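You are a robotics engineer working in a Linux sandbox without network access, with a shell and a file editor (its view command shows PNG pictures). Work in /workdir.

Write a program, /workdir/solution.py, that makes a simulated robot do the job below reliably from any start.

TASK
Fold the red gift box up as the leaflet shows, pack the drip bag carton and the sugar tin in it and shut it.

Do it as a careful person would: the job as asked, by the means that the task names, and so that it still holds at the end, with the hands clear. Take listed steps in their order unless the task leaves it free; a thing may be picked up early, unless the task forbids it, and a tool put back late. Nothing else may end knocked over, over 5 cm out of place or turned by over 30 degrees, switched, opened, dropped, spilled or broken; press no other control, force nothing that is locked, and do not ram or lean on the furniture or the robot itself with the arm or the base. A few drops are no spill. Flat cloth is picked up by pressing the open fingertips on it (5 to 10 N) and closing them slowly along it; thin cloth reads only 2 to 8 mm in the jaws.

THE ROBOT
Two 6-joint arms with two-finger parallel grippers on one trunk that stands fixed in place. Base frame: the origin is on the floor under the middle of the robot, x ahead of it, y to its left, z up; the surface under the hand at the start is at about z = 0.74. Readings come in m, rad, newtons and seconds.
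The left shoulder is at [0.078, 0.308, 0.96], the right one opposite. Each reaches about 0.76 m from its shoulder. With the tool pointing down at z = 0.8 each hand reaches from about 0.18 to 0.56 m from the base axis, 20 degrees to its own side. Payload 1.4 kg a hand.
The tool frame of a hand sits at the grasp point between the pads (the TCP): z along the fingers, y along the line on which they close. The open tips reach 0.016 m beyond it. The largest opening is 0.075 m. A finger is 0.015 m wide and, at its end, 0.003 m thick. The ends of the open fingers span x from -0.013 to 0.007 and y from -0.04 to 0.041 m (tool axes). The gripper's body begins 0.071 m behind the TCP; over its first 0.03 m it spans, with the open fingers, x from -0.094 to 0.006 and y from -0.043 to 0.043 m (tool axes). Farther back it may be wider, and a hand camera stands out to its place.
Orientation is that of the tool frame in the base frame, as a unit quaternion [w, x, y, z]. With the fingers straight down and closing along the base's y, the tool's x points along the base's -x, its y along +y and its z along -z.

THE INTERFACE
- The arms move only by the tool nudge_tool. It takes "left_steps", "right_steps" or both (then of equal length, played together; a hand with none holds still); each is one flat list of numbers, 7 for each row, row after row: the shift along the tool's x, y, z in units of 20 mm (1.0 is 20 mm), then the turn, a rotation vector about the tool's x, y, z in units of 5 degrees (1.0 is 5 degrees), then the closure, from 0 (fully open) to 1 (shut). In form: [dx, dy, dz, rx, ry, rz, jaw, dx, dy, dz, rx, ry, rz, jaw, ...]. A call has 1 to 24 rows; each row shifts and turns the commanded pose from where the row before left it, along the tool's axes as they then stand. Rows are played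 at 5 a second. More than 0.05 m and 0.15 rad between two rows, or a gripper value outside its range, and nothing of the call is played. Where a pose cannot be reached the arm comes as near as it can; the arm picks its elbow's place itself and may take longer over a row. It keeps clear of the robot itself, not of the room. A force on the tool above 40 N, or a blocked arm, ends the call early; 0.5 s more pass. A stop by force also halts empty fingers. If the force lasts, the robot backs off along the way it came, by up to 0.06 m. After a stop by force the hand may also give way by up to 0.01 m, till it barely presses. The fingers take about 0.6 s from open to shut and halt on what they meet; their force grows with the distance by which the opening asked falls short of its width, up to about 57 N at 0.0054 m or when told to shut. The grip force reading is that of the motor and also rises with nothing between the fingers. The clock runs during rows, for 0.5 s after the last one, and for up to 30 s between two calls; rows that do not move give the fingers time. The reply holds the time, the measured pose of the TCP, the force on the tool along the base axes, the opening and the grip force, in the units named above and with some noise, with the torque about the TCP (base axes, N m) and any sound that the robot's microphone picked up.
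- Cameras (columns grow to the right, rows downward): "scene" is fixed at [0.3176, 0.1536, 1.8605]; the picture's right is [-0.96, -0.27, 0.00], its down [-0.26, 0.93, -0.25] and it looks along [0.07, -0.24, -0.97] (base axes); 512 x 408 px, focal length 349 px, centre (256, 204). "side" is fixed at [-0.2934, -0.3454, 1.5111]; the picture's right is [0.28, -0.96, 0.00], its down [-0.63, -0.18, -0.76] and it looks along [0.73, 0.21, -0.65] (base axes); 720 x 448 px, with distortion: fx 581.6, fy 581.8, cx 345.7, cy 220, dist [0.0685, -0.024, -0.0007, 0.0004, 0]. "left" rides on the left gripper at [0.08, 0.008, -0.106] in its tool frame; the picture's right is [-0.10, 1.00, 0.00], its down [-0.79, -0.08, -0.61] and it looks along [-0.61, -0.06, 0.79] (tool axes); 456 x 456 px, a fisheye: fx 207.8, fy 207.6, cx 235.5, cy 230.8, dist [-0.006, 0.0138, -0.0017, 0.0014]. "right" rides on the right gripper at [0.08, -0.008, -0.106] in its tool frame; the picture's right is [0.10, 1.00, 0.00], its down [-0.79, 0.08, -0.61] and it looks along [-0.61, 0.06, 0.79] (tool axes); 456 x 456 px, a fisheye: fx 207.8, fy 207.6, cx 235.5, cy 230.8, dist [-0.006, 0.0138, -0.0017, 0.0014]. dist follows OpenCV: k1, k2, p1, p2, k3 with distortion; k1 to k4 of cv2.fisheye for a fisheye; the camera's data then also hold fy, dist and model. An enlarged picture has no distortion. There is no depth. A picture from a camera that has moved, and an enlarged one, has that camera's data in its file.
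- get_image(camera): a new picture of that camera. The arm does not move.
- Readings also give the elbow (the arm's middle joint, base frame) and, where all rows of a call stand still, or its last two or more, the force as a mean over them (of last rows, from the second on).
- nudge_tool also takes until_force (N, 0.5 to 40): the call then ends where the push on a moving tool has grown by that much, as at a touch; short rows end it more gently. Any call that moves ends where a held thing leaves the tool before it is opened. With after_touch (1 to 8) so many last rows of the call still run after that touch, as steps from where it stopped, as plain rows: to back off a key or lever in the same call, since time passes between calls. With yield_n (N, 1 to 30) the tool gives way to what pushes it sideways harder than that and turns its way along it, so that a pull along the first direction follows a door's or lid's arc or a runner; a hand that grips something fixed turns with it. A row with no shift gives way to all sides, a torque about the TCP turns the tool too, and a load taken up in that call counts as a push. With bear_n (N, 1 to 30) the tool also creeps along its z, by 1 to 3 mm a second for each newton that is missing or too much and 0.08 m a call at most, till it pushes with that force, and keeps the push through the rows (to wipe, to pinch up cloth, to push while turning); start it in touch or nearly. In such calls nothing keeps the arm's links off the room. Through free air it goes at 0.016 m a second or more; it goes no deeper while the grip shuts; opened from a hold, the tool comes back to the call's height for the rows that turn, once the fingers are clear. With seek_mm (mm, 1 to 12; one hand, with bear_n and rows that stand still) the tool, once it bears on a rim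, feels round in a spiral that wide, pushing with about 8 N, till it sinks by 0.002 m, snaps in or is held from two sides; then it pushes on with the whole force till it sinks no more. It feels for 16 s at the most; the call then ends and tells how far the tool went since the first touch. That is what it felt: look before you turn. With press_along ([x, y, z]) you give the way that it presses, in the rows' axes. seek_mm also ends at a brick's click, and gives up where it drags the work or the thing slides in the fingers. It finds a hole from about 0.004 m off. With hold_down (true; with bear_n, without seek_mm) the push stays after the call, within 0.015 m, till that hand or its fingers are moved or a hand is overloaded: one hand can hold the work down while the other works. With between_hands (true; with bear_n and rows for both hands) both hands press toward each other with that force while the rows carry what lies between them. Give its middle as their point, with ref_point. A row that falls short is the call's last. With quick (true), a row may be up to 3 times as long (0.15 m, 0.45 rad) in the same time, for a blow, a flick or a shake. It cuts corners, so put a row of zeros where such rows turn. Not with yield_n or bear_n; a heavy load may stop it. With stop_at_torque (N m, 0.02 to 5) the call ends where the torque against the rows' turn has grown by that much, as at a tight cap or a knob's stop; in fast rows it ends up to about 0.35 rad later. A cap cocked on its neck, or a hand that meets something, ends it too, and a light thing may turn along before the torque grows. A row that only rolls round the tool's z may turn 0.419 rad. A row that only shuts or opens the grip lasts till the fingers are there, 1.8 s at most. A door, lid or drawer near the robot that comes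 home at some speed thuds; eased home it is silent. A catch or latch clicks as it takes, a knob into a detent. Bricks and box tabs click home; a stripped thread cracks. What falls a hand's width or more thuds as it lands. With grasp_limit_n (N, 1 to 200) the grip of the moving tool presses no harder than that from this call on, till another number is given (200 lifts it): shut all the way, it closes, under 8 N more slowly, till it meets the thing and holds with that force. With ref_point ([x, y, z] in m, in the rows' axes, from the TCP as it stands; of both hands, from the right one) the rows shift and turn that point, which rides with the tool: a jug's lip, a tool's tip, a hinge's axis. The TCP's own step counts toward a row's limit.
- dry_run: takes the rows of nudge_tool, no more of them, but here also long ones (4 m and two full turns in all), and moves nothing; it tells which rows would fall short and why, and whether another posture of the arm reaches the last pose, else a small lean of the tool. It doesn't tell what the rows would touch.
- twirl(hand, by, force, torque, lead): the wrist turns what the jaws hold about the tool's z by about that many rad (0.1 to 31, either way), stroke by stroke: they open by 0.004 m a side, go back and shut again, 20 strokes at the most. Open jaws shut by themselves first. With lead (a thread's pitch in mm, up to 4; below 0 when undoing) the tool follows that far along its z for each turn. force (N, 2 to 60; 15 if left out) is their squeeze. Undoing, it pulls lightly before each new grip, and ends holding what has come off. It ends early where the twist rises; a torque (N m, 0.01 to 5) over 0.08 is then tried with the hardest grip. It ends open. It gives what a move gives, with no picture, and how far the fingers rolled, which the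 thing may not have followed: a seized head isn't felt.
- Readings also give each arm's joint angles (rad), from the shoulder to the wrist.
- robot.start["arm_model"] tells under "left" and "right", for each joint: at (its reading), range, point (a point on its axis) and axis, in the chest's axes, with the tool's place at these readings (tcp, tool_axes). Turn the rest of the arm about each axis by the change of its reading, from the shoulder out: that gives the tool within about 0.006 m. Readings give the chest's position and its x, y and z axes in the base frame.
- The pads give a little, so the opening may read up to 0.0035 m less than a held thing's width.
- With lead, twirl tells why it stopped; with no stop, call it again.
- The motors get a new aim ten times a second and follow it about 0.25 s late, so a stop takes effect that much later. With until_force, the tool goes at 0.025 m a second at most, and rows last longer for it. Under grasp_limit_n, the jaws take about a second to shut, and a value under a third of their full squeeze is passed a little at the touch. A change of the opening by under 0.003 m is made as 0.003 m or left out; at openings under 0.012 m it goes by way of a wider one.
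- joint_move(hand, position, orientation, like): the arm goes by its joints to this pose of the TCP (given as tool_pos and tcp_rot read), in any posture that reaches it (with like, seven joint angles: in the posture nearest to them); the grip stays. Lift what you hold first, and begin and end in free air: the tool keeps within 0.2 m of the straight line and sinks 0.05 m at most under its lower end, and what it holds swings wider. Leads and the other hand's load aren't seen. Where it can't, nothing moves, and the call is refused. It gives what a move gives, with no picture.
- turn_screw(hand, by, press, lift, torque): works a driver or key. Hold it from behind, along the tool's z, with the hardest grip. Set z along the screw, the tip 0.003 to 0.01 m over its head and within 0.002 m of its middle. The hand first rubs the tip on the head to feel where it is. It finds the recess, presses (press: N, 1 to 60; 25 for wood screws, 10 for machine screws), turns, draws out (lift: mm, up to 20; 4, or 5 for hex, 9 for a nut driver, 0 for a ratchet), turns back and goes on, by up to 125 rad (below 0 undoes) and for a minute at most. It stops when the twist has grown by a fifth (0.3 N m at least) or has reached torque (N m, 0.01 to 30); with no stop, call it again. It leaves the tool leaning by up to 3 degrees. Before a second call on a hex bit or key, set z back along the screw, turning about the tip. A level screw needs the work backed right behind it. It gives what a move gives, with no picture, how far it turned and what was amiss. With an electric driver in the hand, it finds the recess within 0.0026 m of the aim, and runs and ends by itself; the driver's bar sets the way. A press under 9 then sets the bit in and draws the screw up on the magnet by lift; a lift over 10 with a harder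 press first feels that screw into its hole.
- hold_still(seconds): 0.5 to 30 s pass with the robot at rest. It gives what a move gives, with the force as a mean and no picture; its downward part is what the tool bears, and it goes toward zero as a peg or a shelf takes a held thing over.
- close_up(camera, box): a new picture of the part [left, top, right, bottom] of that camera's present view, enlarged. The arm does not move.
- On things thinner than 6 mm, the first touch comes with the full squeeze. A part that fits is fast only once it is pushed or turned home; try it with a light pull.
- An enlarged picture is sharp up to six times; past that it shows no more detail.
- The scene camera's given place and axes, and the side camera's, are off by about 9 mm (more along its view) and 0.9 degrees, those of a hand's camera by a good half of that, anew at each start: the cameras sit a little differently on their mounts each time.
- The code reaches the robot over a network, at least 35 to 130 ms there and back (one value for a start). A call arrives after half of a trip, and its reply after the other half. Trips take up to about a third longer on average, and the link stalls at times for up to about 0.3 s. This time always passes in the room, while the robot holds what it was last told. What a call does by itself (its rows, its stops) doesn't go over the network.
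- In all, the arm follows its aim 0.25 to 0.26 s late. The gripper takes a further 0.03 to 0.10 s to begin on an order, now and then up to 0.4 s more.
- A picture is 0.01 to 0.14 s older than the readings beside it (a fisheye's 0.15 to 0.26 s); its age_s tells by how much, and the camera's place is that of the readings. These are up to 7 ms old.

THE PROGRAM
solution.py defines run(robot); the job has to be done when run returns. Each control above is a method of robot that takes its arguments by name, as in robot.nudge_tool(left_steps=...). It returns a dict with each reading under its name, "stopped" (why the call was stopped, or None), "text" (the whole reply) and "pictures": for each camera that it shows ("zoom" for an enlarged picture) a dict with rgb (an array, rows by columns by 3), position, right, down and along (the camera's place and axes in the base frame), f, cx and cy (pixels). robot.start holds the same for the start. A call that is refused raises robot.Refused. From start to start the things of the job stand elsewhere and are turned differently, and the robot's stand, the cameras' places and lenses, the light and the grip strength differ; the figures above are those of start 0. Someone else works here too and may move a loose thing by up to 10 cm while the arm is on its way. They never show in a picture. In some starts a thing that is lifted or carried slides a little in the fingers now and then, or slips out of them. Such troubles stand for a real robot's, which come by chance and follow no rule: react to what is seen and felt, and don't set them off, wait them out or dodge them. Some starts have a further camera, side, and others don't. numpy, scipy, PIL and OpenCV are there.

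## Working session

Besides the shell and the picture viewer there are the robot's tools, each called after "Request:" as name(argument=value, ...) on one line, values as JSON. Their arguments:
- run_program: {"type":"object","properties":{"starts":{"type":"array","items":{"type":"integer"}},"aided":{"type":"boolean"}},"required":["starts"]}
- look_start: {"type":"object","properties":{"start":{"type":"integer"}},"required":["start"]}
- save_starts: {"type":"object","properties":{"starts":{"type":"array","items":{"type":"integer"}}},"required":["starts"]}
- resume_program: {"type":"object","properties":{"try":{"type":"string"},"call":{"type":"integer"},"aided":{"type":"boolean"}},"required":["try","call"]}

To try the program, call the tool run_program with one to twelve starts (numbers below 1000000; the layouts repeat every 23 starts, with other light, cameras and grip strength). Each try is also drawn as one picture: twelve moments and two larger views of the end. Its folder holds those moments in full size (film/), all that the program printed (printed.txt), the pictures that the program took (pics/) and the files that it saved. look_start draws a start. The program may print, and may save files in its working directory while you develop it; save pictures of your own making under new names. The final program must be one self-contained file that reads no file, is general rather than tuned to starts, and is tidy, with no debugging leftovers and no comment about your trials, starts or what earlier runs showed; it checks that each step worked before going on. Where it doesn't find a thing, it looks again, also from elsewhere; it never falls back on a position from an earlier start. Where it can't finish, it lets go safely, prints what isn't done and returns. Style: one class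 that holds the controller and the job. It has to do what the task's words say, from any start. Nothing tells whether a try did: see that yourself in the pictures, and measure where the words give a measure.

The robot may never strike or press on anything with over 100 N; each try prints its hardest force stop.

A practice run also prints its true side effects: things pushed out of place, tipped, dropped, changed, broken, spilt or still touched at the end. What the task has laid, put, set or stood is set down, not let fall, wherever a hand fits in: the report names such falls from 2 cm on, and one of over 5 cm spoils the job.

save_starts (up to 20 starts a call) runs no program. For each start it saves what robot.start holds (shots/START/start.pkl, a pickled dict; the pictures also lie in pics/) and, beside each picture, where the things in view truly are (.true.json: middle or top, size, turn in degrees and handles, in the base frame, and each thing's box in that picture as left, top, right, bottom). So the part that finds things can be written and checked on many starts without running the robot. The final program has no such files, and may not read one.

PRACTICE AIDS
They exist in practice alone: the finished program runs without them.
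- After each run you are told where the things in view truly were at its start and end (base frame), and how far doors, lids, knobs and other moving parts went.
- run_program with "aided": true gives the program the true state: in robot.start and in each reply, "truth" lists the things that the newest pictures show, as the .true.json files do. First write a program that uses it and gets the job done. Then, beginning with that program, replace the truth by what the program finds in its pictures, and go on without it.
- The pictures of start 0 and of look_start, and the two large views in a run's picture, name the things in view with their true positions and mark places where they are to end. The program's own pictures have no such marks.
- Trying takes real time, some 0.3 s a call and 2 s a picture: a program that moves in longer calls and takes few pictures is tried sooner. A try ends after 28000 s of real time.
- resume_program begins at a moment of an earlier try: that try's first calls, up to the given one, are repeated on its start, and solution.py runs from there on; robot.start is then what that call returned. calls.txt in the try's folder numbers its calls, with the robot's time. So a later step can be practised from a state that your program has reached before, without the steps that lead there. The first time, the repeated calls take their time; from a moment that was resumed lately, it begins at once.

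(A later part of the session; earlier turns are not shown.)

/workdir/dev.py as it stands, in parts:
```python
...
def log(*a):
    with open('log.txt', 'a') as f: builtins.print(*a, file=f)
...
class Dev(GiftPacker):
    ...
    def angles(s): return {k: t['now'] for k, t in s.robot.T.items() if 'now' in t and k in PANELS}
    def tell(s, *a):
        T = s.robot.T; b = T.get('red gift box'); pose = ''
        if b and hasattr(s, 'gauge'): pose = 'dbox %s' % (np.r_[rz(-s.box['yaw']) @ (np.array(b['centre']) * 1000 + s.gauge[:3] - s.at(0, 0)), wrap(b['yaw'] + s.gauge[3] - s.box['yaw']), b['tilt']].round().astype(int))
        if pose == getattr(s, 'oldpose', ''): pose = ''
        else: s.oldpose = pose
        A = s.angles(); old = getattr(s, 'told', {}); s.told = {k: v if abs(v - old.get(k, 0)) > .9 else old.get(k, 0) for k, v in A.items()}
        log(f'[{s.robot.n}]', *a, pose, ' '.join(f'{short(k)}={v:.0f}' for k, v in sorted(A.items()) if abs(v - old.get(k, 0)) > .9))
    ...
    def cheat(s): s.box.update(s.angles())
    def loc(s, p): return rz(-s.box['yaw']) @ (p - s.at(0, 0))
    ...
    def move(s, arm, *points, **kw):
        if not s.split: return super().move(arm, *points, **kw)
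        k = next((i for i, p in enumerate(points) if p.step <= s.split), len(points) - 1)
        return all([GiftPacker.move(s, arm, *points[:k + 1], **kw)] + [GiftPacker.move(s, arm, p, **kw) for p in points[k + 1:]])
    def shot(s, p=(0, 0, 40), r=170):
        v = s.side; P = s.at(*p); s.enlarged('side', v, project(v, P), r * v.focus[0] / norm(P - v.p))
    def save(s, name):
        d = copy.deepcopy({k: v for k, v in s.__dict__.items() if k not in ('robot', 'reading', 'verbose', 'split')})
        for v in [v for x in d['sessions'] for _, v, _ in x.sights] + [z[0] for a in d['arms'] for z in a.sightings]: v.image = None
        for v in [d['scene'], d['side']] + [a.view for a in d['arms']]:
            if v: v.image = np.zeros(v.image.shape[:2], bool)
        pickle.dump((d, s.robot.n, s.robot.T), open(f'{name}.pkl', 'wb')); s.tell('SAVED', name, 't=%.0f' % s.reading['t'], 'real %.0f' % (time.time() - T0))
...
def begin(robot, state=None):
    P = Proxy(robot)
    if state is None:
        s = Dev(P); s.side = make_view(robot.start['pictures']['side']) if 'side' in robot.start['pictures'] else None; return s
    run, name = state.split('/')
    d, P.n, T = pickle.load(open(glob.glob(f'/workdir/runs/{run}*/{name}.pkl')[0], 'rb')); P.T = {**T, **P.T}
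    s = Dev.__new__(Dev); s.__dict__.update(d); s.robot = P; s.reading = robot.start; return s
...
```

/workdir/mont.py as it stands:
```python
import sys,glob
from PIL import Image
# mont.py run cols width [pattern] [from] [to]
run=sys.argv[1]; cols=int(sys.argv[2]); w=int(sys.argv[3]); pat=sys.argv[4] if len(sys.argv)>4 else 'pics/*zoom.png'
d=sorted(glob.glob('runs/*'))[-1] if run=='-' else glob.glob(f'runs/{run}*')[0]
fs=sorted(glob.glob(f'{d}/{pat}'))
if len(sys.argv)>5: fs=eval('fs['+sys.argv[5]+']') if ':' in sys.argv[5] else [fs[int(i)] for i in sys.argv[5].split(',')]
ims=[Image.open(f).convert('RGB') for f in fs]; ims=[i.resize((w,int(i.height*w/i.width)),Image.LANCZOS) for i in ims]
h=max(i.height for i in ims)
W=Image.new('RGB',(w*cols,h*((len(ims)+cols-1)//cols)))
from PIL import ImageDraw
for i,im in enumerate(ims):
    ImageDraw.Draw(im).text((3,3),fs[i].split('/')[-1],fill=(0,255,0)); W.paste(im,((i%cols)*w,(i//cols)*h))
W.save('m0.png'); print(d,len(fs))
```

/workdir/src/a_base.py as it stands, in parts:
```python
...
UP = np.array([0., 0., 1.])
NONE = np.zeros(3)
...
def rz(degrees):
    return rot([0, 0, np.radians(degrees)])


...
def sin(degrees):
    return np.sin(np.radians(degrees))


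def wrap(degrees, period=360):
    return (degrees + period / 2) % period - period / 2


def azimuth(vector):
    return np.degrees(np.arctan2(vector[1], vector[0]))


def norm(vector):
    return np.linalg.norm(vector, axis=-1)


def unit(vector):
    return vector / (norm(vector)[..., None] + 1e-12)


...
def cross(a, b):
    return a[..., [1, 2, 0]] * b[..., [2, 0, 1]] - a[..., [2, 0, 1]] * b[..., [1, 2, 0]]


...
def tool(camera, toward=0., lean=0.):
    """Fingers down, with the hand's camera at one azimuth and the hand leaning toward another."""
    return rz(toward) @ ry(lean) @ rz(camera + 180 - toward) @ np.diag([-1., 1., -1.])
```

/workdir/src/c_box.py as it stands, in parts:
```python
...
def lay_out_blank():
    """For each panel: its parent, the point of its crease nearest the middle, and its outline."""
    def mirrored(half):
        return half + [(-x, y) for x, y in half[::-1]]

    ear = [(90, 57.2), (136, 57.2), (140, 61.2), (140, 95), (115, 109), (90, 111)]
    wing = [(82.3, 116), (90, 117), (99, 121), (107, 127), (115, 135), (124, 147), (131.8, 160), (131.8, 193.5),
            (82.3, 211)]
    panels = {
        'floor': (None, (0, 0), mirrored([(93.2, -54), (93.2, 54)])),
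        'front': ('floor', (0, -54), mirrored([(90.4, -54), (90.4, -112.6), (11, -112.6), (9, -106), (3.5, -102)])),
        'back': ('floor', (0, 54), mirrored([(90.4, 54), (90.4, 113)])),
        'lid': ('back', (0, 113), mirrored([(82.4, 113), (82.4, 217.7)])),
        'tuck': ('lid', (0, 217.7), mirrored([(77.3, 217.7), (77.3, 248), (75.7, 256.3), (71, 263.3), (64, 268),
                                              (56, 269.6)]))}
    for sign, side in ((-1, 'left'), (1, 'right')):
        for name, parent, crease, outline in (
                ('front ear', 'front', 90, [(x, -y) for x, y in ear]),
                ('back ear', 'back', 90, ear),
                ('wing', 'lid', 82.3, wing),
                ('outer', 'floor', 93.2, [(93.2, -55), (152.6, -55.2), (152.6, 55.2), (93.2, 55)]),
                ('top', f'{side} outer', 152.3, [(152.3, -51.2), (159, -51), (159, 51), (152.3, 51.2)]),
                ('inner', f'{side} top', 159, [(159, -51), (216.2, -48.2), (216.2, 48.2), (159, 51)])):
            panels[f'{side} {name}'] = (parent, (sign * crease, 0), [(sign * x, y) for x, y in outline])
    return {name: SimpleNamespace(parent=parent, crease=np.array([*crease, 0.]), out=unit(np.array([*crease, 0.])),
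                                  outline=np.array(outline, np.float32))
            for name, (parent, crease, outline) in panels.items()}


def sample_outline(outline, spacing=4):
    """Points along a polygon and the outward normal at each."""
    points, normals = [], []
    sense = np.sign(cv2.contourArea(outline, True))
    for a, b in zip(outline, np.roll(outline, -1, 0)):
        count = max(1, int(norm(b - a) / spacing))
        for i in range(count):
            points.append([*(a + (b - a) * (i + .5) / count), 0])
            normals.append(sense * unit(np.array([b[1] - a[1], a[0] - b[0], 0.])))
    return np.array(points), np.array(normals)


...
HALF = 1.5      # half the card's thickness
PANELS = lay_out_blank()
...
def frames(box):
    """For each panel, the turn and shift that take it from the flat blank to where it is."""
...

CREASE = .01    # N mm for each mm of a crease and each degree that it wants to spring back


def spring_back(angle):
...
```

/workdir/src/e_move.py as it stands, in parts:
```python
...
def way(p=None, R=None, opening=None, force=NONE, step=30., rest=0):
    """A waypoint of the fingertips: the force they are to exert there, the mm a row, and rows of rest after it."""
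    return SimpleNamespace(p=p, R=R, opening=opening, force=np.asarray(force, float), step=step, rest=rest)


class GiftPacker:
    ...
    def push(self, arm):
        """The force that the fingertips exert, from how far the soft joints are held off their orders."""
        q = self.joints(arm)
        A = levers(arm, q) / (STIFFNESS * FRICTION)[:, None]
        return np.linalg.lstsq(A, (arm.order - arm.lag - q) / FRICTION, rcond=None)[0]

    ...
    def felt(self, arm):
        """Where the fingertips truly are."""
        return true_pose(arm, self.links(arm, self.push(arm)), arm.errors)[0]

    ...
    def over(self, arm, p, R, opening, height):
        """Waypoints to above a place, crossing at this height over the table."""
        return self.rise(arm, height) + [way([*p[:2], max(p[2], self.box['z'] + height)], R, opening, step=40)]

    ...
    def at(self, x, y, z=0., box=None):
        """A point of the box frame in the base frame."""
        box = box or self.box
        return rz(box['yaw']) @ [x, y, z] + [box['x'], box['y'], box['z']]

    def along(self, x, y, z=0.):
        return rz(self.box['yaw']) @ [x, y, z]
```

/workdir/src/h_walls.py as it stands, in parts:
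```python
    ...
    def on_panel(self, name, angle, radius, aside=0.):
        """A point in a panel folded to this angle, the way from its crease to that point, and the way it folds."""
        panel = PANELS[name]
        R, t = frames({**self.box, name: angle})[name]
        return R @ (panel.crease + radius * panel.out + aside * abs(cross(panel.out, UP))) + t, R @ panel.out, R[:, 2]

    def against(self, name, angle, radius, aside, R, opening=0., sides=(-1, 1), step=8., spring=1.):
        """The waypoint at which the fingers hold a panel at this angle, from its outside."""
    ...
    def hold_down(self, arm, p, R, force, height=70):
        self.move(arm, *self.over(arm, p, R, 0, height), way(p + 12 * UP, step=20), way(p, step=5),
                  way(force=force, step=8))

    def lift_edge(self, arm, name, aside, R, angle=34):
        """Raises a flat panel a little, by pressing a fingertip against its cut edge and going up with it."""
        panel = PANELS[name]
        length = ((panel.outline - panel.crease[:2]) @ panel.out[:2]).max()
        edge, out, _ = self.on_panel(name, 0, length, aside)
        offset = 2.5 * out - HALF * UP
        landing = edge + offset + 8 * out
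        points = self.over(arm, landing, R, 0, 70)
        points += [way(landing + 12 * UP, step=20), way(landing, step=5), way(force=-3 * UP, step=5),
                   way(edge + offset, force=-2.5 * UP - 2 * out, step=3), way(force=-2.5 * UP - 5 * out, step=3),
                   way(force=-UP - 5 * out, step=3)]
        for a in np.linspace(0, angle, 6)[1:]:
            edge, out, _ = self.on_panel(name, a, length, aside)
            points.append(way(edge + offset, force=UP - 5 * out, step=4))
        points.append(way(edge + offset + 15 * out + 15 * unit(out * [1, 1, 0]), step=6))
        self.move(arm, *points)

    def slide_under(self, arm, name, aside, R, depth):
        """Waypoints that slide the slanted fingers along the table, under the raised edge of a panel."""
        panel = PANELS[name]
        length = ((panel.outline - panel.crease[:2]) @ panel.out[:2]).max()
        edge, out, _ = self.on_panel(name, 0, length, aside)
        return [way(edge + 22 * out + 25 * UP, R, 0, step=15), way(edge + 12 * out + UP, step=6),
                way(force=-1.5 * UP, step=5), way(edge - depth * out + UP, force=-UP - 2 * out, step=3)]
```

```bash
cd /workdir && ./L
```

```text
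[115] l [-35 20 4] e[-6 0 -1] F[0 -2 -14] o0 dbox [0 0 0 0 0] 
[116] r [-35 -123 -2] e[-3 2 -1] F[0 0 1] o0 
[117] r [-35 -123 -2] e[-2 2 -1] F[0 0 -2] o0 
[118] r [-35 -115 -2] e[-1 1 -1] F[0 2 -2] o0 
[119] r [-35 -115 -2] e[-1 2 -1] F[0 5 -2] o0 
[120] r [-35 -115 -2] e[-1 2 -1] F[0 5 0] o0 
[121] r [-35 -115 5] e[0 18 2] F[0 2 1] o0 
[122] r [-35 -113 12] e[8 28 6] F[0 0 0] o0 
[123] r [-35 -111 19] e[8 29 5] F[0 0 -1] o0 
[124] r [-35 -109 25] e[6 27 4] F[0 0 -1] o0 
[125] r [-35 -105 31] e[5 24 1] F[0 0 0] o0 
[126] r [-35 -133 40] e[-1 0 -1] F[0 0 0] o0 
t: 257.1
left_tool_pos: [0.3932, -0.0144, 0.7552]
left_tcp_rot: [-0.024, 0.028, 0.931, -0.364]
left_wrist_force: [0.4, 2.5, 13.3]
left_torque: [-0.12, 0.0, -0.01]
left_opening: 0.0
left_grip_force: 41.7
left_joint angles: [0.485, 0.925, 0.0, 1.644, 0.236, 0.89, 0.548]
left_elbow: [0.264, 0.1919, 1.119]
right_tool_pos: [0.3859, -0.1725, 0.8014]
right_tcp_rot: [0.011, 0.051, 0.998, 0.034]
right_wrist_force: [2.8, 0.8, -0.2]
right_torque: [0.0, -0.03, -0.01]
right_opening: 0.0
right_grip_force: 41.4
right_joint angles: [0.297, 0.592, 0.0, 1.794, 0.71, 1.515, 0.401]
right_elbow: [0.2198, -0.251, 1.1789]
right joints allow a turn about the tool's z of: [1.571, -2.618]
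chest position: [-0.0002, -0.0, 0.9601]
chest axes: [[1.0, 0.0, 0.0002], [0.0, 1.0, -0.0001], [-0.0002, 0.0001, 1.0]]
```

```bash
cd /workdir && ./mk - <<'E'
def main(robot):
    s=begin(robot,'018/side')
    L,F=s.left,s.right; y=s.box['yaw']
    s.hold_down(L,s.at(-35,20,HALF+2),tool(y+180,y+90,45),s.along(0,-3,-18))
    s.move(F,way(s.at(-35,-125,60),tool(y+180,y-90,10),0))
    for op,lean in((0,12),(0,22),(0,32),(40,9),(30,15),(30,25),(30,35),(30,45)):
      for f in(2.5,5,8):
        R=tool(y+180,y-90,lean); edge,out,_=s.on_panel('front',0,58.6,-35)
        side=np.sign(R[:,1]@out); off=-R[:,1]*side*op/2+(0 if op else 2.5*out)+UP*(2.5*sin(lean)-HALF); land=edge+off+7*out
        s.move(F,way(land+12*UP,R,op,step=15),way(land,step=5),way(force=-3*UP,step=5),way(edge+off,force=-2.5*UP-2*out,step=3),way(force=-2.5*UP-f*out,step=3),way(force=-UP-f*out,step=3))
        o=[(s.loc(s.felt(F))-s.loc(F.p))[1:]]
        for a in(6,14):
            e,d,_=s.on_panel('front',a,58.6,-35); s.move(F,way(e+off,force=.5*UP-f*d,step=2)); o+=[s.angles()['front'],(rz(-y)@s.push(F))[1:]]
        log(op,lean,f,*o)
        s.move(F,way(land+30*UP+10*out,step=15))
    s.tell()
E
```

```text
(no output)
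```

Request:
resume_program(try="018_start1", call=113, aided=true)

```text
start 1: the program ran to its end; ended at 432 s after 99 calls; force stops 0; side effects: gift box is still touched; picture: runs/021_start1/film.png
truly, at the start (base frame, m): red gift box middle [0.446, -0.007, 0.747], turned -59.0 degrees; drip bag carton middle [0.507, 0.315, 0.754], turned -146.0 degrees; red gift box inside top [0.45, -0.005, 0.748], turned -59.0 degrees; sugar tin middle [0.461, -0.354, 0.754], turned -160.0 degrees; red gift box left inner wall middle [0.348, 0.154, 0.747], turned to 0.0 degrees (shut 90.0, open 0.0); red gift box left wall top middle [0.365, 0.127, 0.747], turned to 0.0 degrees (shut 90.0, open 0.0)
truly, at the end (base frame, m): red gift box middle [0.433, -0.044, 0.747], turned -4.0 degrees; drip bag carton middle [0.507, 0.315, 0.754], turned -146.0 degrees; red gift box inside top [0.433, -0.04, 0.748], turned -4.0 degrees; sugar tin middle [0.461, -0.354, 0.754], turned -160.0 degrees; red gift box back wall middle [0.439, 0.039, 0.747], turned to 0.0 degrees (shut 90.0, open 0.0); red gift box front wall middle [0.426, -0.127, 0.747], turned to -0.0 degrees (shut 90.0, open 0.0); red gift box left back ear middle [0.326, 0.046, 0.747], turned to 0.1 degrees (shut 90.0, open 0.0); red gift box left outer wall middle [0.31, -0.035, 0.747], turned to 0.0 degrees (shut 90.0, open 0.0); red gift box left front ear middle [0.313, -0.117, 0.747], turned to 0.0 degrees (shut 90.0, open 0.0); red gift box left wall top middle [0.277, -0.032, 0.747], turned to -0.0 degrees (shut 90.0, open 0.0); red gift box lid middle [0.446, 0.121, 0.747], turned to -0.0 degrees (shut 90.0, open 0.0); red gift box left lid wing middle [0.342, 0.129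, 0.747], turned to 0.0 degrees (shut 90.0, open 0.0); red gift box left inner wall middle [0.245, -0.03, 0.747], turned to -0.0 degrees (shut 90.0, open 0.0); red gift box right back ear middle [0.552, 0.029, 0.747], turned to 0.1 degrees (shut 90.0, open 0.0); red gift box right front ear middle [0.539, -0.135, 0.747], turned to 0.0 degrees (shut 90.0, open 0.0); red gift box right outer wall middle [0.555, -0.054, 0.747], turned to 0.0 degrees (shut 90.0, open 0.0)
truly, parts that move: red gift box left inner wall turns from 90 (shut) to 0 (open) degrees: 0 at the start, 0 to 0 on the way, -0 at the end; red gift box left wall top turns from 90 (shut) to 0 (open) degrees: 0 at the start, 0 to 0 on the way, -0 at the end; red gift box tuck flap turns from 90 (shut) to 0 (open) degrees: 0 at the start, 0 to 0 on the way, 0 at the end; red gift box left lid wing turns from 90 (shut) to 0 (open) degrees: 0 at the start, 0 to 0 on the way, 0 at the end; red gift box left front ear turns from 90 (shut) to 0 (open) degrees: 0 at the start, 0 to 0 on the way, 0 at the end; red gift box front wall turns from 90 (shut) to 0 (open) degrees: -0 at the start, -0 to 8.9 on the way, -0 at the end; red gift box back wall turns from 90 (shut) to 0 (open) degrees: -0 at the start, -0 to -0 on the way, 0 at the end; red gift box left back ear turns from 90 (shut) to 0 (open) degrees: 0.1 at the start, 0.1 to 0.1 on the way, 0.1 at the end
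```

```bash
cd /workdir && ./L
```

```text
0 12 2.5 [1.3 -1.3] 1.3 [0.1 -0.] 1.3 [-0.2 0.4]
0 12 5 [1.8 -1.1] 5.5 [4.2 1.5] -0.0 [0.5 2.5]
0 12 8 [2.3 -0.9] 3.8 [6.9 2.] 0.3 [0.5 0.7]
0 22 2.5 [1.4 -0.5] 0.2 [0.2 0.6] 0.2 [0.1 0.2]
0 22 5 [2.3 -1.3] 0.9 [1.3 -0.] 0.9 [-0.1 0.9]
0 22 8 [2.4 -1.5] 5.1 [6.6 1.7] 0.4 [0.2 1.6]
0 32 2.5 [2.1 -1.8] 0.3 [0.1 0.7] 0.3 [-0.2 0.6]
0 32 5 [2.2 -1.3] 0.1 [-0.2 1.1] 0.1 [-0.2 0.3]
0 32 8 [2.9 -0.7] -0.0 [0.3 1.7] -0.0 [-0.5 0.7]
40 9 2.5 [0.7 -0.9] 3.4 [2.3 1.9] 0.9 [0.2 1.4]
40 9 5 [0.5 -1.6] 4.1 [4.5 2.] 7.7 [3.9 3.3]
40 9 8 [1.3 -1.3] 2.3 [7.4 2.1] 8.4 [6.9 1.9]
30 15 2.5 [0.9 -1.4] 3.6 [1.9 2.3] 0.8 [-0. 1.2]
30 15 5 [1.8 -0.9] 3.3 [4. 2.5] 8.9 [3.9 3.2]
30 15 8 [1.4 -1.1] 3.0 [7.1 2.2] 7.5 [6.7 2.2]
30 25 2.5 [1.4 -0.6] 1.3 [0.4 0.8] 1.3 [-0.1 0.8]
30 25 5 [1.4 -1.] 4.6 [4.4 1.] 0.2 [0.9 0.5]
30 25 8 [1.7 -1.2] 3.2 [6.6 1.8] 0.3 [1.2 0.8]
30 35 2.5 [1.4 -1.] 0.1 [0.6 1.] 0.1 [0.3 -0.1]
30 35 5 [2. -0.4] -0.0 [0.1 1.2] -0.0 [-0.3 0.6]
30 35 8 [2.5 -0.6] -0.0 [-0.2 1.7] -0.0 [-0.6 1.]
30 45 2.5 [1.4 -0.4] -0.0 [0. 0.6] 0.0 [-0.5 0.6]
30 45 5 [2.1 -0.5] -0.0 [-0.1 1.8] -0.0 [-0.4 1.1]
30 45 8 [2.3 -0.] -0.0 [-0.5 1.6] -0.0 [-1.3 1.1]
[212] dbox [1 1 0 1 0] 
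```

```bash
cd /workdir
python - <<'E'
s=open('/workdir/src/h_walls.py').read()
a=s.index("    def lift_edge"); b=s.index("    def slide_under")
s=s[:a]+'''    def lift_edge(self, arm, name, aside, camera, angle=45):
        """Raises a flat panel, by pressing one finger's pad against its cut edge and going up with it."""
        panel = PANELS[name]
        length = ((panel.outline - panel.crease[:2]) @ panel.out[:2]).max()
        width = np.ptp(panel.outline @ cross(panel.out, UP)[:2])
        out = self.on_panel(name, 0, length)[1]

        def at_edge(a, off=NONE, push=0., lift=0., step=3.):
            edge, radial, normal = self.on_panel(name, a, length, aside)
            R = tool(camera, azimuth(out), 8 - .7 * a)
            finger = R[:, 1] * np.sign(R[:, 1] @ out) * 25
            return way(edge - HALF * normal - finger + off, R, 50, lift * normal - push * radial, step)

        landing = at_edge(0, 7 * out, step=5)
        lift = .0105 * width * 58 / length
        self.move(arm, *self.over(arm, landing.p, landing.R, 50, 70), at_edge(0, 7 * out + 12 * UP, step=20), landing,
                  at_edge(0, 7 * out, 0, -3, 5), at_edge(0, NONE, 2, -2.5), at_edge(0, NONE, 6.5, -2.5),
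                  at_edge(0, NONE, 6.5, -1), *[at_edge(a, NONE, 6.5, lift) for a in np.linspace(0, angle, 6)[1:]],
                  at_edge(angle, NONE, 2, lift, 8), at_edge(angle, 25 * out + 20 * UP, step=10))

'''+s[b:]
open('/workdir/src/h_walls.py','w').write(s)
E
./mk - <<'E'
def main(robot):
    s=begin(robot,'018/side'); s.verbose=True
    L,F=s.left,s.right; y=s.box['yaw']
    s.hold_down(L,s.at(-35,20,HALF+2),tool(y+180,y+90,45),s.along(0,-3,-18))
    s.split=3
    s.lift_edge(F,'front',-35,y+180); s.shot(); s.split=0
    R=tool(y+180,y-90,50)
    s.move(F,*s.slide_under(F,'front',-35,R,12)); s.shot()
    for A in([20,35,50],[70,90]): s.move(F,*[s.against('front',a,42,-35,R) for a in A])
    s.move(F,s.against('front',30,42,-35,R,spring=0))
    for A in([60,90,105,120],[135],[150]): s.move(F,*[s.against('front',a,42,-35,R) for a in A])
    s.shot()
    s.move(F,*[s.against('front',a,45,-35,R,spring=0) for a in(130,100,65)]); s.shot(); s.save('front')
E
```

```text
(no output)
```

Request:
resume_program(try="018_start1", call=113, aided=true)

```text
start 1: the program ran to its end; ended at 283 s after 25 calls; force stops 0; side effects: gift box is still touched; picture: runs/022_start1/film.png
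truly, at the start (base frame, m): red gift box middle [0.446, -0.007, 0.747], turned -59.0 degrees; drip bag carton middle [0.507, 0.315, 0.754], turned -146.0 degrees; red gift box inside top [0.45, -0.005, 0.748], turned -59.0 degrees; sugar tin middle [0.461, -0.354, 0.754], turned -160.0 degrees; red gift box left inner wall middle [0.348, 0.154, 0.747], turned to 0.0 degrees (shut 90.0, open 0.0); red gift box left wall top middle [0.365, 0.127, 0.747], turned to 0.0 degrees (shut 90.0, open 0.0)
truly, at the end (base frame, m): red gift box middle [0.432, -0.045, 0.747], turned -5.0 degrees; drip bag carton middle [0.507, 0.315, 0.754], turned -146.0 degrees; red gift box inside top [0.433, -0.041, 0.748], turned -5.0 degrees; sugar tin middle [0.461, -0.354, 0.754], turned -160.0 degrees; red gift box front wall middle [0.426, -0.128, 0.747], turned to 0.1 degrees (shut 90.0, open 0.0); red gift box back wall middle [0.439, 0.039, 0.747], turned to 0.0 degrees (shut 90.0, open 0.0); red gift box left back ear middle [0.326, 0.046, 0.747], turned to 0.1 degrees (shut 90.0, open 0.0); red gift box left front ear middle [0.312, -0.117, 0.747], turned to 0.0 degrees (shut 90.0, open 0.0); red gift box left outer wall middle [0.31, -0.035, 0.747], turned to 0.0 degrees (shut 90.0, open 0.0); red gift box left wall top middle [0.277, -0.032, 0.747], turned to -0.0 degrees (shut 90.0, open 0.0); red gift box lid middle [0.446, 0.12, 0.747], turned to -0.0 degrees (shut 90.0, open 0.0); red gift box left lid wing middle [0.342, 0.129, 0.747], turned to 0.0 degrees (shut 90.0, open 0.0); red gift box left inner wall middle [0.245, -0.03, 0.747], turned to 0.0 degrees (shut 90.0, open 0.0); red gift box right front ear middle [0.539, -0.136, 0.747], turned to 0.0 degrees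 (shut 90.0, open 0.0); red gift box right back ear middle [0.552, 0.028, 0.747], turned to 0.1 degrees (shut 90.0, open 0.0); red gift box right outer wall middle [0.555, -0.054, 0.747], turned to 0.0 degrees (shut 90.0, open 0.0)
truly, parts that move: red gift box left inner wall turns from 90 (shut) to 0 (open) degrees: 0 at the start, 0 to 0 on the way, 0 at the end; red gift box left wall top turns from 90 (shut) to 0 (open) degrees: 0 at the start, 0 to 0 on the way, -0 at the end; red gift box tuck flap turns from 90 (shut) to 0 (open) degrees: 0 at the start, 0 to 0 on the way, 0 at the end; red gift box left lid wing turns from 90 (shut) to 0 (open) degrees: 0 at the start, 0 to 0 on the way, 0 at the end; red gift box left front ear turns from 90 (shut) to 0 (open) degrees: 0 at the start, 0 to 0 on the way, 0 at the end; red gift box front wall turns from 90 (shut) to 0 (open) degrees: -0 at the start, -0 to 7.6 on the way, 0.1 at the end; red gift box back wall turns from 90 (shut) to 0 (open) degrees: -0 at the start, -0 to -0 on the way, 0 at the end; red gift box left back ear turns from 90 (shut) to 0 (open) degrees: 0.1 at the start, 0.1 to 0.1 on the way, 0.1 at the end
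```

```bash
cd /workdir && ./L; python mont.py - 2 500
```

```text
[115] l [-35 20 4] e[-6 -1 -1] F[1 -2 -18] o0 dbox [0 0 0 0 0] 
[116] r [-35 -88 2] e[-2 0 -1] F[1 2 -2] o50 
[117] r [-35 -88 2] e[-2 1 -1] F[0 6 -2] o50 
[118] r [-35 -88 2] e[-3 1 -1] F[0 6 0] o50 
[119] r [-35 -87 8] e[-2 1 -2] F[0 6 2] o50 front=8
[120] r [-35 -85 15] e[4 32 -3] F[0 2 3] o49 front=0
[121] r [-35 -82 21] e[11 45 -2] F[0 0 1] o49 
[122] r [-35 -78 26] e[11 47 -8] F[0 0 0] o49 
[123] r [-35 -74 30] e[10 46 -14] F[0 0 0] o49 
[124] r [-35 -74 30] e[3 20 -6] F[0 0 1] o49 
[125] r [-35 -99 50] e[2 -4 -3] F[0 1 2] o49 
[128] r [-35 -101 1] e[-2 -11 -2] F[1 8 -5] o0 
[130] r [-35 -84 30] e[-4 -17 -14] F[0 6 2] o0 
[131] r [-35 -57 42] e[-2 5 1] F[0 -1 1] o0 
[132] r [-35 -95 13] e[-1 0 -3] F[0 0 0] o0 
[133] r [-35 -35 37] e[-1 4 -1] F[0 -1 0] o0 
[134] r [-35 -26 31] e[-1 4 -4] F[0 -1 1] o0 
[135] r [-35 -19 23] e[-1 1 -7] F[0 -1 0] o0 
[137] r [-35 -76 39] e[-3 -2 -2] F[0 0 0] o0 
[138] SAVED front t=283 real 62 
runs/022_start1 5
```

```bash
cd /workdir && ./mk - <<'E'
def main(robot):
    s=begin(robot,'018/side')
    L,F=s.left,s.right; y=s.box['yaw']; P=lambda a:(rz(-y)@s.push(a))[1:]
    s.hold_down(L,s.at(-35,20,HALF+2),tool(y+180,y+90,45),s.along(0,-5,-24))
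    for name,Y,z in(('card',-105,1.5),('table',-170,-1.5)):
        s.move(F,way(s.at(-35,Y,40),tool(y+180,y-90,5),0),way(s.at(-35,Y,z),step=8),way(force=-8*UP,step=5))
        for d in(20,30,40,50):
            s.move(F,way(s.at(-35,Y+d,z),force=-8*UP,step=3)); log(name,s.loc(s.felt(F)),P(F))
        s.move(F,way(s.felt(F),step=8),way(s.at(-35,Y,40)))
    for op,lean,k,f in((50,8,0,12),(50,8,.7,12)):
        edge,out,_=s.on_panel('front',0,58.6,-35)
        def W(a,off=NONE,push=0,lift=0,step=3):
            e,d,n=s.on_panel('front',a,58.6,-35); R=tool(y+180,y-90,lean-k*a)
            return way(e-HALF*n-R[:,1]*np.sign(R[:,1]@out)*op/2+off,R,op,lift*n-push*d,step)
        s.move(F,W(0,7*out+30*UP,step=15),W(0,7*out,step=5),W(0,7*out,0,-3,5),W(0,NONE,2,-2.5),W(0,NONE,f,-3,5),W(0,NONE,f,-1))
        for a in(6,11,16,22,28,35,42,50):
            s.move(F,W(a,NONE,f,2)); A=s.angles()['front']; e,d,n=s.on_panel('front',A,58.6,-35); t=s.felt(F)+F.R[:,1]*np.sign(F.R[:,1]@out)*op/2-e
            log(op,lean,k,f,a,A,np.array([t@d,t@n,s.push(F)@d,s.push(F)@n]))
            if s.push(F)@d>-f/2: break
        s.move(F,W(a,step=10),W(a,30*out+30*UP,step=15)); s.tell()
        if s.angles()['front']>5: break
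    s.save('a')
E
```

```text
(no output)
```

Request:
resume_program(try="018_start1", call=113, aided=true)

```text
start 1: the program ran to its end; ended at 286 s after 24 calls; force stops 0; side effects: gift box is still touched; picture: runs/023_start1/film.png
truly, at the start (base frame, m): red gift box middle [0.446, -0.007, 0.747], turned -59.0 degrees; drip bag carton middle [0.507, 0.315, 0.754], turned -146.0 degrees; red gift box inside top [0.45, -0.005, 0.748], turned -59.0 degrees; sugar tin middle [0.461, -0.354, 0.754], turned -160.0 degrees; red gift box left inner wall middle [0.348, 0.154, 0.747], turned to 0.0 degrees (shut 90.0, open 0.0); red gift box left wall top middle [0.365, 0.127, 0.747], turned to 0.0 degrees (shut 90.0, open 0.0)
truly, at the end (base frame, m): red gift box middle [0.432, -0.045, 0.747], turned -5.0 degrees; drip bag carton middle [0.507, 0.315, 0.754], turned -146.0 degrees; red gift box inside top [0.433, -0.041, 0.748], turned -5.0 degrees; sugar tin middle [0.461, -0.354, 0.754], turned -160.0 degrees; red gift box back wall middle [0.439, 0.039, 0.747], turned to 0.0 degrees (shut 90.0, open 0.0); red gift box left back ear middle [0.326, 0.046, 0.747], turned to 0.1 degrees (shut 90.0, open 0.0); red gift box left outer wall middle [0.31, -0.035, 0.747], turned to 0.0 degrees (shut 90.0, open 0.0); red gift box front wall middle [0.426, -0.128, 0.749], turned to 5.1 degrees (shut 90.0, open 0.0); red gift box left front ear middle [0.312, -0.117, 0.749], turned to 0.0 degrees (shut 90.0, open 0.0); red gift box left wall top middle [0.277, -0.032, 0.747], turned to -0.0 degrees (shut 90.0, open 0.0); red gift box lid middle [0.446, 0.12, 0.747], turned to -0.0 degrees (shut 90.0, open 0.0); red gift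 box left lid wing middle [0.342, 0.129, 0.747], turned to 0.0 degrees (shut 90.0, open 0.0); red gift box left inner wall middle [0.245, -0.03, 0.747], turned to 0.0 degrees (shut 90.0, open 0.0); red gift box right back ear middle [0.552, 0.028, 0.747], turned to 0.1 degrees (shut 90.0, open 0.0); red gift box right outer wall middle [0.555, -0.055, 0.747], turned to 0.0 degrees (shut 90.0, open 0.0); red gift box right front ear middle [0.539, -0.136, 0.749], turned to 0.0 degrees (shut 90.0, open 0.0)
truly, parts that move: red gift box left inner wall turns from 90 (shut) to 0 (open) degrees: 0 at the start, 0 to 0 on the way, 0 at the end; red gift box left wall top turns from 90 (shut) to 0 (open) degrees: 0 at the start, 0 to 0 on the way, -0 at the end; red gift box tuck flap turns from 90 (shut) to 0 (open) degrees: 0 at the start, 0 to 0 on the way, 0 at the end; red gift box left lid wing turns from 90 (shut) to 0 (open) degrees: 0 at the start, 0 to 0 on the way, 0 at the end; red gift box left front ear turns from 90 (shut) to 0 (open) degrees: 0 at the start, 0 to 0 on the way, 0 at the end; red gift box front wall turns from 90 (shut) to 0 (open) degrees: -0 at the start, -0 to 21.4 on the way, 5.1 at the end; red gift box back wall turns from 90 (shut) to 0 (open) degrees: 0 at the start, 0 to 0 on the way, 0 at the end; red gift box left back ear turns from 90 (shut) to 0 (open) degrees: 0.1 at the start, 0.1 to 0.1 on the way, 0.1 at the end
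```

```bash
cd /workdir && ./L
```

```text
card [-37.2 -102.8 0.3] [2.6 -8.9]
card [-36.8 -102.5 -0.] [4. -9.4]
card [-37.3 -101.8 0.1] [5.2 -9.8]
card [-37.5 -101.5 0.1] [6.9 -10.2]
table [-35.2 -170.7 -3.] [3.3 -8.4]
table [-34.9 -169.8 -2.5] [4.7 -9.2]
table [-35.3 -169.4 -2.9] [6.2 -9.2]
table [-35.8 -164. -2.9] [6.8 -9.4]
50 8 0 12 6 5.1 [-2.4 -0.7 -11.5 2.3]
50 8 0 12 11 8.8 [-2.3 -0.9 -11.2 2.6]
50 8 0 12 16 11.2 [-2.7 -0.8 -10.7 3.2]
50 8 0 12 22 14.0 [-2.4 -1.2 -10. 3.9]
50 8 0 12 28 17.5 [-2.4 -1.2 -9.5 4.4]
50 8 0 12 35 21.4 [-2.7 -1. -9.1 4.5]
50 8 0 12 42 5.1 [-60. 42.4 -1. -0.5]
[137] dbox [0 0 0 0 0] front=5
[137] SAVED a t=286 real 70 
```

```bash
cd /workdir
python - <<'E'
s=open('/workdir/src/h_walls.py').read()
a=s.index("        width = np.ptp(panel.outline @ cross(panel.out, UP)[:2])\n        out = self"); b=s.index("    def slide_under")
s=s[:a]+'''        out = self.on_panel(name, 0, length)[1]
        crease = self.on_panel(name, 0, 0, aside)[0]

        def finger(R):
            return R[:, 1] * np.sign(R[:, 1] @ out) * 25

        def at_edge(a, off=NONE, push=0., lift=0., step=3.):
            edge, radial, normal = self.on_panel(name, a, length, aside)
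            R = tool(camera, azimuth(out), 8 - .9 * a)
            return way(edge - HALF * normal - finger(R) + off, R, 50, lift * normal - push * radial, step)

        landing = at_edge(0, 7 * out, step=5)
        self.move(arm, *self.over(arm, landing.p, landing.R, 50, 70), at_edge(0, 7 * out + 12 * UP, step=20), landing,
                  at_edge(0, 7 * out, 0, -3, 5), at_edge(0, NONE, 2, -2.5), at_edge(0, NONE, push, -3, 5),
                  at_edge(0, NONE, push, -1))
        reached, lift = 0, 0
        for _ in range(10):
            self.move(arm, at_edge(reached + 9, NONE, push, np.clip(lift + (reached < 12), 0, push / 2)))
            tip = self.felt(arm) + finger(arm.R) - crease
            if norm(tip - (tip @ cross(out, UP)) * cross(out, UP)) < length - 10:
                break
            reached = np.degrees(np.arctan2(tip[2] + 2, tip @ out))
            lift = self.push(arm) @ self.on_panel(name, reached, 0)[2]
            if reached > angle:
                break
        self.move(arm, at_edge(reached, NONE, 2, lift, 8), at_edge(reached, 25 * out + 20 * UP, step=10))
        return reached

'''+s[b:]
s=s.replace("camera, angle=45):","camera, push=12, angle=40):")
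open('/workdir/src/h_walls.py','w').write(s)
E
./mk - <<'E'
def main(robot):
    s=begin(robot,'018/side'); s.verbose=True
    L,F=s.left,s.right; y=s.box['yaw']
    s.hold_down(L,s.at(-35,5,HALF+1),tool(y+180,y+90,50),s.along(0,-5,-22))
    log(s.lift_edge(F,'front',-35,y+180)); s.shot()
    R=tool(y+180,y-90,50)
    s.move(F,*s.slide_under(F,'front',-35,R,12)); s.shot(); s.verbose=False
    def to(*A,**kw):
        s.move(F,*[s.against('front',a,42,-35,R,**kw) for a in A]); a=s.angles()['front']; p,d,n=s.on_panel('front',a,0,-35); t=s.felt(F)-p; log(A[-1],a,np.array([t@d,t@n,s.push(F)@d,s.push(F)@n]))
    for a in(20,35,50,70,90): to(a)
    to(60,25,spring=0)
    for a in(50,70,90,105,120,135,150): to(a)
    s.shot()
    for a in(135,120,100,65): to(a,spring=0)
    s.shot(); s.save('front')
E
```

```text
(no output)
```

Request:
resume_program(try="018_start1", call=113, aided=true)

```text
start 1: the program ran to its end; ended at 294 s after 33 calls; force stops 0; side effects: gift box is still touched; gift box front is still touched; picture: runs/024_start1/film.png
truly, at the start (base frame, m): red gift box middle [0.446, -0.007, 0.747], turned -59.0 degrees; drip bag carton middle [0.507, 0.315, 0.754], turned -146.0 degrees; red gift box inside top [0.45, -0.005, 0.748], turned -59.0 degrees; sugar tin middle [0.461, -0.354, 0.754], turned -160.0 degrees; red gift box left inner wall middle [0.348, 0.154, 0.747], turned to 0.0 degrees (shut 90.0, open 0.0); red gift box left wall top middle [0.365, 0.127, 0.747], turned to 0.0 degrees (shut 90.0, open 0.0)
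truly, at the end (base frame, m): red gift box middle [0.437, -0.032, 0.747], turned -4.0 degrees; drip bag carton middle [0.507, 0.315, 0.754], turned -146.0 degrees; red gift box inside top [0.437, -0.028, 0.748], turned -4.0 degrees; sugar tin middle [0.461, -0.354, 0.754], turned -160.0 degrees; red gift box front wall middle [0.431, -0.107, 0.767], turned to 43.4 degrees (shut 90.0, open 0.0); red gift box left front ear middle [0.318, -0.098, 0.766], turned to 0.0 degrees (shut 90.0, open 0.0); red gift box back wall middle [0.443, 0.051, 0.747], turned to 0.0 degrees (shut 90.0, open 0.0); red gift box left outer wall middle [0.314, -0.023, 0.747], turned to 0.1 degrees (shut 90.0, open 0.0); red gift box left back ear middle [0.329, 0.058, 0.747], turned to 0.1 degrees (shut 90.0, open 0.0); red gift box left wall top middle [0.281, -0.021, 0.747], turned to 0.0 degrees (shut 90.0, open 0.0); red gift box left inner wall middle [0.249, -0.019, 0.747], turned to 0.0 degrees (shut 90.0, open 0.0); red gift box lid middle [0.449, 0.133, 0.747], turned to -0.0 degrees (shut 90.0, open 0.0); red gift box right outer wall middle [0.559, -0.041, 0.747], turned to 0.2 degrees (shut 90.0, open 0.0); red gift box right front ear middle [0.545, -0.115, 0.766], turned to 0.0 degrees (shut 90.0, open 0.0); red gift box right back ear middle [0.556, 0.041, 0.747], turned to 0.1 degrees (shut 90.0, open 0.0); red gift box left lid wing middle [0.345, 0.141, 0.747], turned to 0.0 degrees (shut 90.0, open 0.0)
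truly, parts that move: red gift box left inner wall turns from 90 (shut) to 0 (open) degrees: 0 at the start, 0 to 0 on the way, 0 at the end; red gift box left wall top turns from 90 (shut) to 0 (open) degrees: 0 at the start, 0 to 0 on the way, 0 at the end; red gift box tuck flap turns from 90 (shut) to 0 (open) degrees: 0 at the start, 0 to 0 on the way, 0 at the end; red gift box left lid wing turns from 90 (shut) to 0 (open) degrees: 0 at the start, 0 to 0 on the way, 0 at the end; red gift box left front ear turns from 90 (shut) to 0 (open) degrees: 0 at the start, 0 to 0 on the way, 0 at the end; red gift box front wall turns from 90 (shut) to 0 (open) degrees: -0 at the start, -0 to 63.6 on the way, 43.4 at the end; red gift box lid turns from 90 (shut) to 0 (open) degrees: 0 at the start, 0 to 0 on the way, -0 at the end; red gift box left back ear turns from 90 (shut) to 0 (open) degrees: 0.1 at the start, 0.1 to 0.1 on the way, 0.1 at the end
```

```bash
cd /workdir && ./L; python mont.py - 2 500
```

```text
[116] l [-35 5 2] e[-4 -3 0] F[0 -4 -22] o0 dbox [0 0 0 0 0] 
[118] r [-35 -88 2] e[-2 2 0] F[0 12 0] o51 
[119] r [-35 -87 8] e[-2 3 -4] F[0 11 2] o51 front=5
[120] r [-35 -86 11] e[-2 2 -2] F[0 12 2] o51 front=12
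[121] r [-35 -84 15] e[-2 2 -3] F[0 12 1] o51 front=19
[122] r [-35 -82 19] e[13 71 2] F[0 3 -2] o50 front=4
[123] r [-35 -110 34] e[-2 -1 -1] F[0 0 0] o50 
20.27314331679883
[126] r [-35 -101 1] e[-2 -10 -2] F[0 7 -3] o0 
20 4.7 [56.8 -5.3 -7.2 -1.7]
35 11.7 [56.1 -4.9 -6.8 1.8]
50 16.4 [55.9 -4.2 -8.6 3.4]
70 19.7 [55. -3.8 -12.6 4.1]
90 19.6 [49.1 -2.8 -15.7 4.1]
25 7.4 [50.5 -5.3 -2.1 0.8]
50 21.4 [49.3 -2.3 -4.9 4.]
70 25.1 [48.8 -1.9 -9.1 4.6]
90 26.4 [48.1 -1.9 -16.5 4.1]
105 30.9 [36.4 -2.1 -14.4 6.2]
120 60.0 [14.3 8.2 -0.8 6.7]
135 61.9 [3.7 8.7 -2.3 6.8]
150 63.5 [-5.5 9. -3.2 6.9]
135 61.9 [1.1 8.4 2.1 5.]
120 59.5 [11.1 8. 2.7 4.]
100 54.1 [24.2 7.1 2.2 3.]
65 43.7 [37.4 3.2 1.3 1.]
[146] SAVED front t=294 real 73 dbox [4 13 0 1 0] front=43
runs/024_start1 5
```

```bash
cd /workdir
cat > src/h_walls.py <<'E'

    # ------------------------------------------------------------ folding a panel

    def on_panel(self, name, angle, radius, aside=0.):
        """A point in a panel folded to this angle, the way from its crease to that point, and the way it folds."""
        panel = PANELS[name]
        R, t = frames({**self.box, name: angle})[name]
        return R @ (panel.crease + radius * panel.out + aside * abs(cross(panel.out, UP))) + t, R @ panel.out, R[:, 2]

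    def polar(self, name, p):
        """The angle to which a panel is folded when its outside touches p, and how far from the crease that is."""
        crease, out, normal = self.on_panel(name, 0, 0)
        flat = np.array([out, normal]) @ (p - crease)
        return wrap(azimuth(flat) - 90) + 90 + np.degrees(HALF / norm(flat)), norm(flat)

    def hold_down(self, arm, p, R, force, height=70):
        self.move(arm, *self.over(arm, p, R, 0, height), way(p + 12 * UP, step=20), way(p, step=5),
                  way(force=force, step=12))

    def lift_edge(self, arm, name, aside, camera, push=12, angle=33):
        """Raises a flat panel, by pressing one finger's pad against its cut edge and rolling up with it."""
        length = PANELS[name].length
        out = self.on_panel(name, 0, length)[1]

        def finger(R):
            return R[:, 1] * np.sign(R[:, 1] @ out) * 25

        def at_edge(a, off=NONE, push=0., lift=0., step=3.):
            edge, radial, normal = self.on_panel(name, a, length, aside)
            R = tool(camera, azimuth(out), 9 - .8 * max(0, a - 6))
            return way(edge - HALF * normal - finger(R) + off, R, 50, lift * normal - push * radial, step)

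        landing = at_edge(0, 7 * out, step=5)
        self.move(arm, *self.over(arm, landing.p, landing.R, 50, 50), at_edge(0, 7 * out + 12 * UP, step=20), landing,
                  at_edge(0, 7 * out, 0, -3, 5), at_edge(0, NONE, 2, -2.5), at_edge(0, NONE, push, -3, 5),
                  at_edge(0, NONE, push, -1))
        reached, lift = 0, 0
        for _ in range(9):
            self.move(arm, at_edge(reached + 9, NONE, push, np.clip(lift + (reached < 12), 0, push / 2)))
            now, radius = self.polar(name, self.felt(arm) + finger(arm.R))
            if radius < length - 10:
                break
            reached, lift = now, self.push(arm) @ self.on_panel(name, now, 0)[2]
            if reached > angle:
                break
        self.move(arm, at_edge(reached, NONE, 2, lift, 8), at_edge(reached, 25 * out + 10 * UP, step=10))
        return reached

    def sweep(self, arm, name, aside, R, goal, depth=20.):
        """Folds a raised panel on to a goal with the shut fingers, which roll on it and never slide.

        Its edge first lies on their flank, so far from their tips; once it is steeper than they are, the tips push it.
        """
        length, start = PANELS[name].length, self.box[name]
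        edge = self.on_panel(name, start, length, aside)[0]
        out = self.on_panel(name, 0, length)[1]
        inward, down = -R[:, 1] * np.sign(R[:, 1] @ out), R[:, 2]
        parallel = 90 - np.degrees(np.arcsin(-down @ out)) + 9
        depth = min(depth, (edge[2] - self.box['z'] - 3) / -down[2])
        flank, end = inward * (2.5 + .16 * depth) - depth * down, inward * 2

        def contact(a):
            return flank if a < parallel else end

        def against(a, force, off=NONE, step=5):
            p, radial, normal = self.on_panel(name, a, length if a < parallel else length - depth, aside)
            grip = np.clip((parallel - a - 15) / 40, 0, 1)
            return way(p - HALF * normal - contact(a) + off, R, 0, force * (normal - grip * radial), step)

        self.move(arm, against(start, 0, 20 * out + 20 * UP, 15), against(start, 0, 12 * out, 8), against(start, 1.5))
        reached, force = start, 1.5
        for _ in range(16):
            self.move(arm, against(min(reached + 20, goal + 2), np.clip(force + (reached < start + 15), 1, 12)))
            reached = self.polar(name, self.felt(arm) + end)[0]
            reached = max(reached, self.polar(name, self.felt(arm) + flank)[0])
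            force = self.push(arm) @ self.on_panel(name, reached, 0)[2]
            if reached > goal - 2:
                break
        back = np.linspace(reached, max(reached - 70, start), 5)[1:]
        self.move(arm, *[against(a, force * share, step=8) for a, share in zip(back, (.4, 0, 0, 0))],
                  against(back[-1], 0, 15 * out + 5 * UP, 15))
        return reached
E
python - <<'E'
s=open('/workdir/src/c_box.py').read()
a=s.index("    return {name: SimpleNamespace(parent"); b=s.index("def sample_outline")
s=s[:a]+'''    return {name: make_panel(*panel) for name, panel in panels.items()}


def make_panel(parent, crease, outline):
    crease, outline = np.array([*crease, 0.]), np.array(outline, np.float32)
    return SimpleNamespace(parent=parent, crease=crease, out=unit(crease), outline=outline,
                           length=(outline @ unit(crease)[:2]).max() - norm(crease))


'''+s[b:s.index("\n\nCREASE =")]
open('/workdir/src/c_box.py','w').write(s)
E
./mk - <<'E'
def main(robot):
    s=begin(robot,'018/side'); s.verbose=True
    L,F=s.left,s.right; y=s.box['yaw']
    s.hold_down(L,s.at(-35,15,HALF+1),tool(y+180,y+90,50),s.along(0,-5,-22))
    log(s.lift_edge(F,'front',-35,y+180)); s.cheat()
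    R=tool(y+180,y-90,30)
    for g in(70,125): log(s.sweep(F,'front',-35,R,g)); s.cheat()
    s.shot(); s.save('front')
E
```

```text
(no output)
```

Request:
resume_program(try="018_start1", call=113, aided=true)

```text
start 1: the program ran to its end; ended at 287 s after 25 calls; force stops 0; side effects: gift box is still touched; picture: runs/025_start1/film.png
truly, at the start (base frame, m): red gift box middle [0.446, -0.007, 0.747], turned -59.0 degrees; drip bag carton middle [0.507, 0.315, 0.754], turned -146.0 degrees; red gift box inside top [0.45, -0.005, 0.748], turned -59.0 degrees; sugar tin middle [0.461, -0.354, 0.754], turned -160.0 degrees; red gift box left inner wall middle [0.348, 0.154, 0.747], turned to 0.0 degrees (shut 90.0, open 0.0); red gift box left wall top middle [0.365, 0.127, 0.747], turned to 0.0 degrees (shut 90.0, open 0.0)
truly, at the end (base frame, m): red gift box middle [0.432, -0.045, 0.747], turned -5.0 degrees; drip bag carton middle [0.507, 0.315, 0.754], turned -146.0 degrees; red gift box inside top [0.433, -0.041, 0.748], turned -5.0 degrees; sugar tin middle [0.461, -0.354, 0.754], turned -160.0 degrees; red gift box front wall middle [0.427, -0.113, 0.772], turned to 60.3 degrees (shut 90.0, open 0.0); red gift box back wall middle [0.439, 0.039, 0.747], turned to 0.0 degrees (shut 90.0, open 0.0); red gift box left front ear middle [0.314, -0.103, 0.771], turned to 0.0 degrees (shut 90.0, open 0.0); red gift box left outer wall middle [0.31, -0.035, 0.747], turned to 0.0 degrees (shut 90.0, open 0.0); red gift box left back ear middle [0.326, 0.046, 0.747], turned to 0.1 degrees (shut 90.0, open 0.0); red gift box left wall top middle [0.277, -0.032, 0.747], turned to -0.0 degrees (shut 90.0, open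 0.0); red gift box lid middle [0.446, 0.12, 0.747], turned to -0.0 degrees (shut 90.0, open 0.0); red gift box left inner wall middle [0.245, -0.03, 0.747], turned to 0.0 degrees (shut 90.0, open 0.0); red gift box left lid wing middle [0.342, 0.129, 0.747], turned to 0.0 degrees (shut 90.0, open 0.0); red gift box right front ear middle [0.54, -0.121, 0.771], turned to 0.0 degrees (shut 90.0, open 0.0); red gift box right back ear middle [0.552, 0.028, 0.747], turned to 0.1 degrees (shut 90.0, open 0.0); red gift box right outer wall middle [0.555, -0.054, 0.747], turned to 0.0 degrees (shut 90.0, open 0.0)
truly, parts that move: red gift box left inner wall turns from 90 (shut) to 0 (open) degrees: 0 at the start, 0 to 0 on the way, 0 at the end; red gift box left wall top turns from 90 (shut) to 0 (open) degrees: 0 at the start, 0 to 0 on the way, -0 at the end; red gift box tuck flap turns from 90 (shut) to 0 (open) degrees: 0 at the start, 0 to 0 on the way, 0 at the end; red gift box left lid wing turns from 90 (shut) to 0 (open) degrees: 0 at the start, 0 to 0 on the way, 0 at the end; red gift box left front ear turns from 90 (shut) to 0 (open) degrees: 0 at the start, 0 to 0 on the way, 0 at the end; red gift box front wall turns from 90 (shut) to 0 (open) degrees: -0 at the start, -0 to 121.4 on the way, 60.3 at the end; red gift box lid turns from 90 (shut) to 0 (open) degrees: 0 at the start, 0 to 0 on the way, -0 at the end; red gift box left back ear turns from 90 (shut) to 0 (open) degrees: 0.1 at the start, 0.1 to 0.1 on the way, 0.1 at the end
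```

```bash
cd /workdir && ./L
```

```text
[116] l [-35 15 2] e[-4 -1 0] F[1 -4 -22] o0 dbox [0 0 0 0 0] 
[118] r [-35 -88 2] e[-2 2 -1] F[0 12 0] o51 
[119] r [-35 -87 11] e[-2 2 -2] F[0 11 1] o51 front=7
[120] r [-35 -86 15] e[-2 2 -4] F[0 12 2] o51 front=13
[121] r [-35 -84 19] e[-2 2 -3] F[0 12 1] o51 front=19
[122] r [-35 -81 23] e[16 83 7] F[0 1 1] o50 front=7
[123] r [-35 -110 28] e[0 0 -1] F[0 0 1] o50 
20.12538244473531
[124] r [-35 -113 0] e[0 1 0] F[0 1 1] o0 
[125] r [-35 -107 19] e[0 0 -1] F[0 2 3] o0 front=25
[126] r [-35 -96 35] e[0 -3 -4] F[0 3 4] o0 front=41
[127] r [-35 -83 45] e[0 3 1] F[0 3 3] o0 front=63
[128] r [-35 -74 49] e[0 2 1] F[0 3 2] o0 front=73
[129] r [-35 -128 5] e[-4 -1 -2] F[0 0 0] o0 front=34
74.07533567000863
[130] r [-35 -98 12] e[0 2 1] F[0 1 1] o0 front=36
[131] r [-35 -84 26] e[0 3 1] F[0 1 2] o0 front=56
[132] r [-35 -66 36] e[-1 -3 -2] F[0 2 1] o0 front=70
[133] r [-35 -56 38] e[-1 -10 -4] F[0 4 0] o0 front=75
[134] r [-35 -53 38] e[0 -3 -4] F[0 4 1] o0 front=89
[135] r [-35 -42 35] e[0 -3 -3] F[0 4 0] o0 front=107
[136] r [-35 -34 31] e[0 -4 -3] F[0 3 -1] o0 front=121
[137] r [-35 -99 32] e[-3 -1 0] F[0 0 0] o0 front=60
124.67733907050027
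[138] SAVED front t=287 real 60 
```

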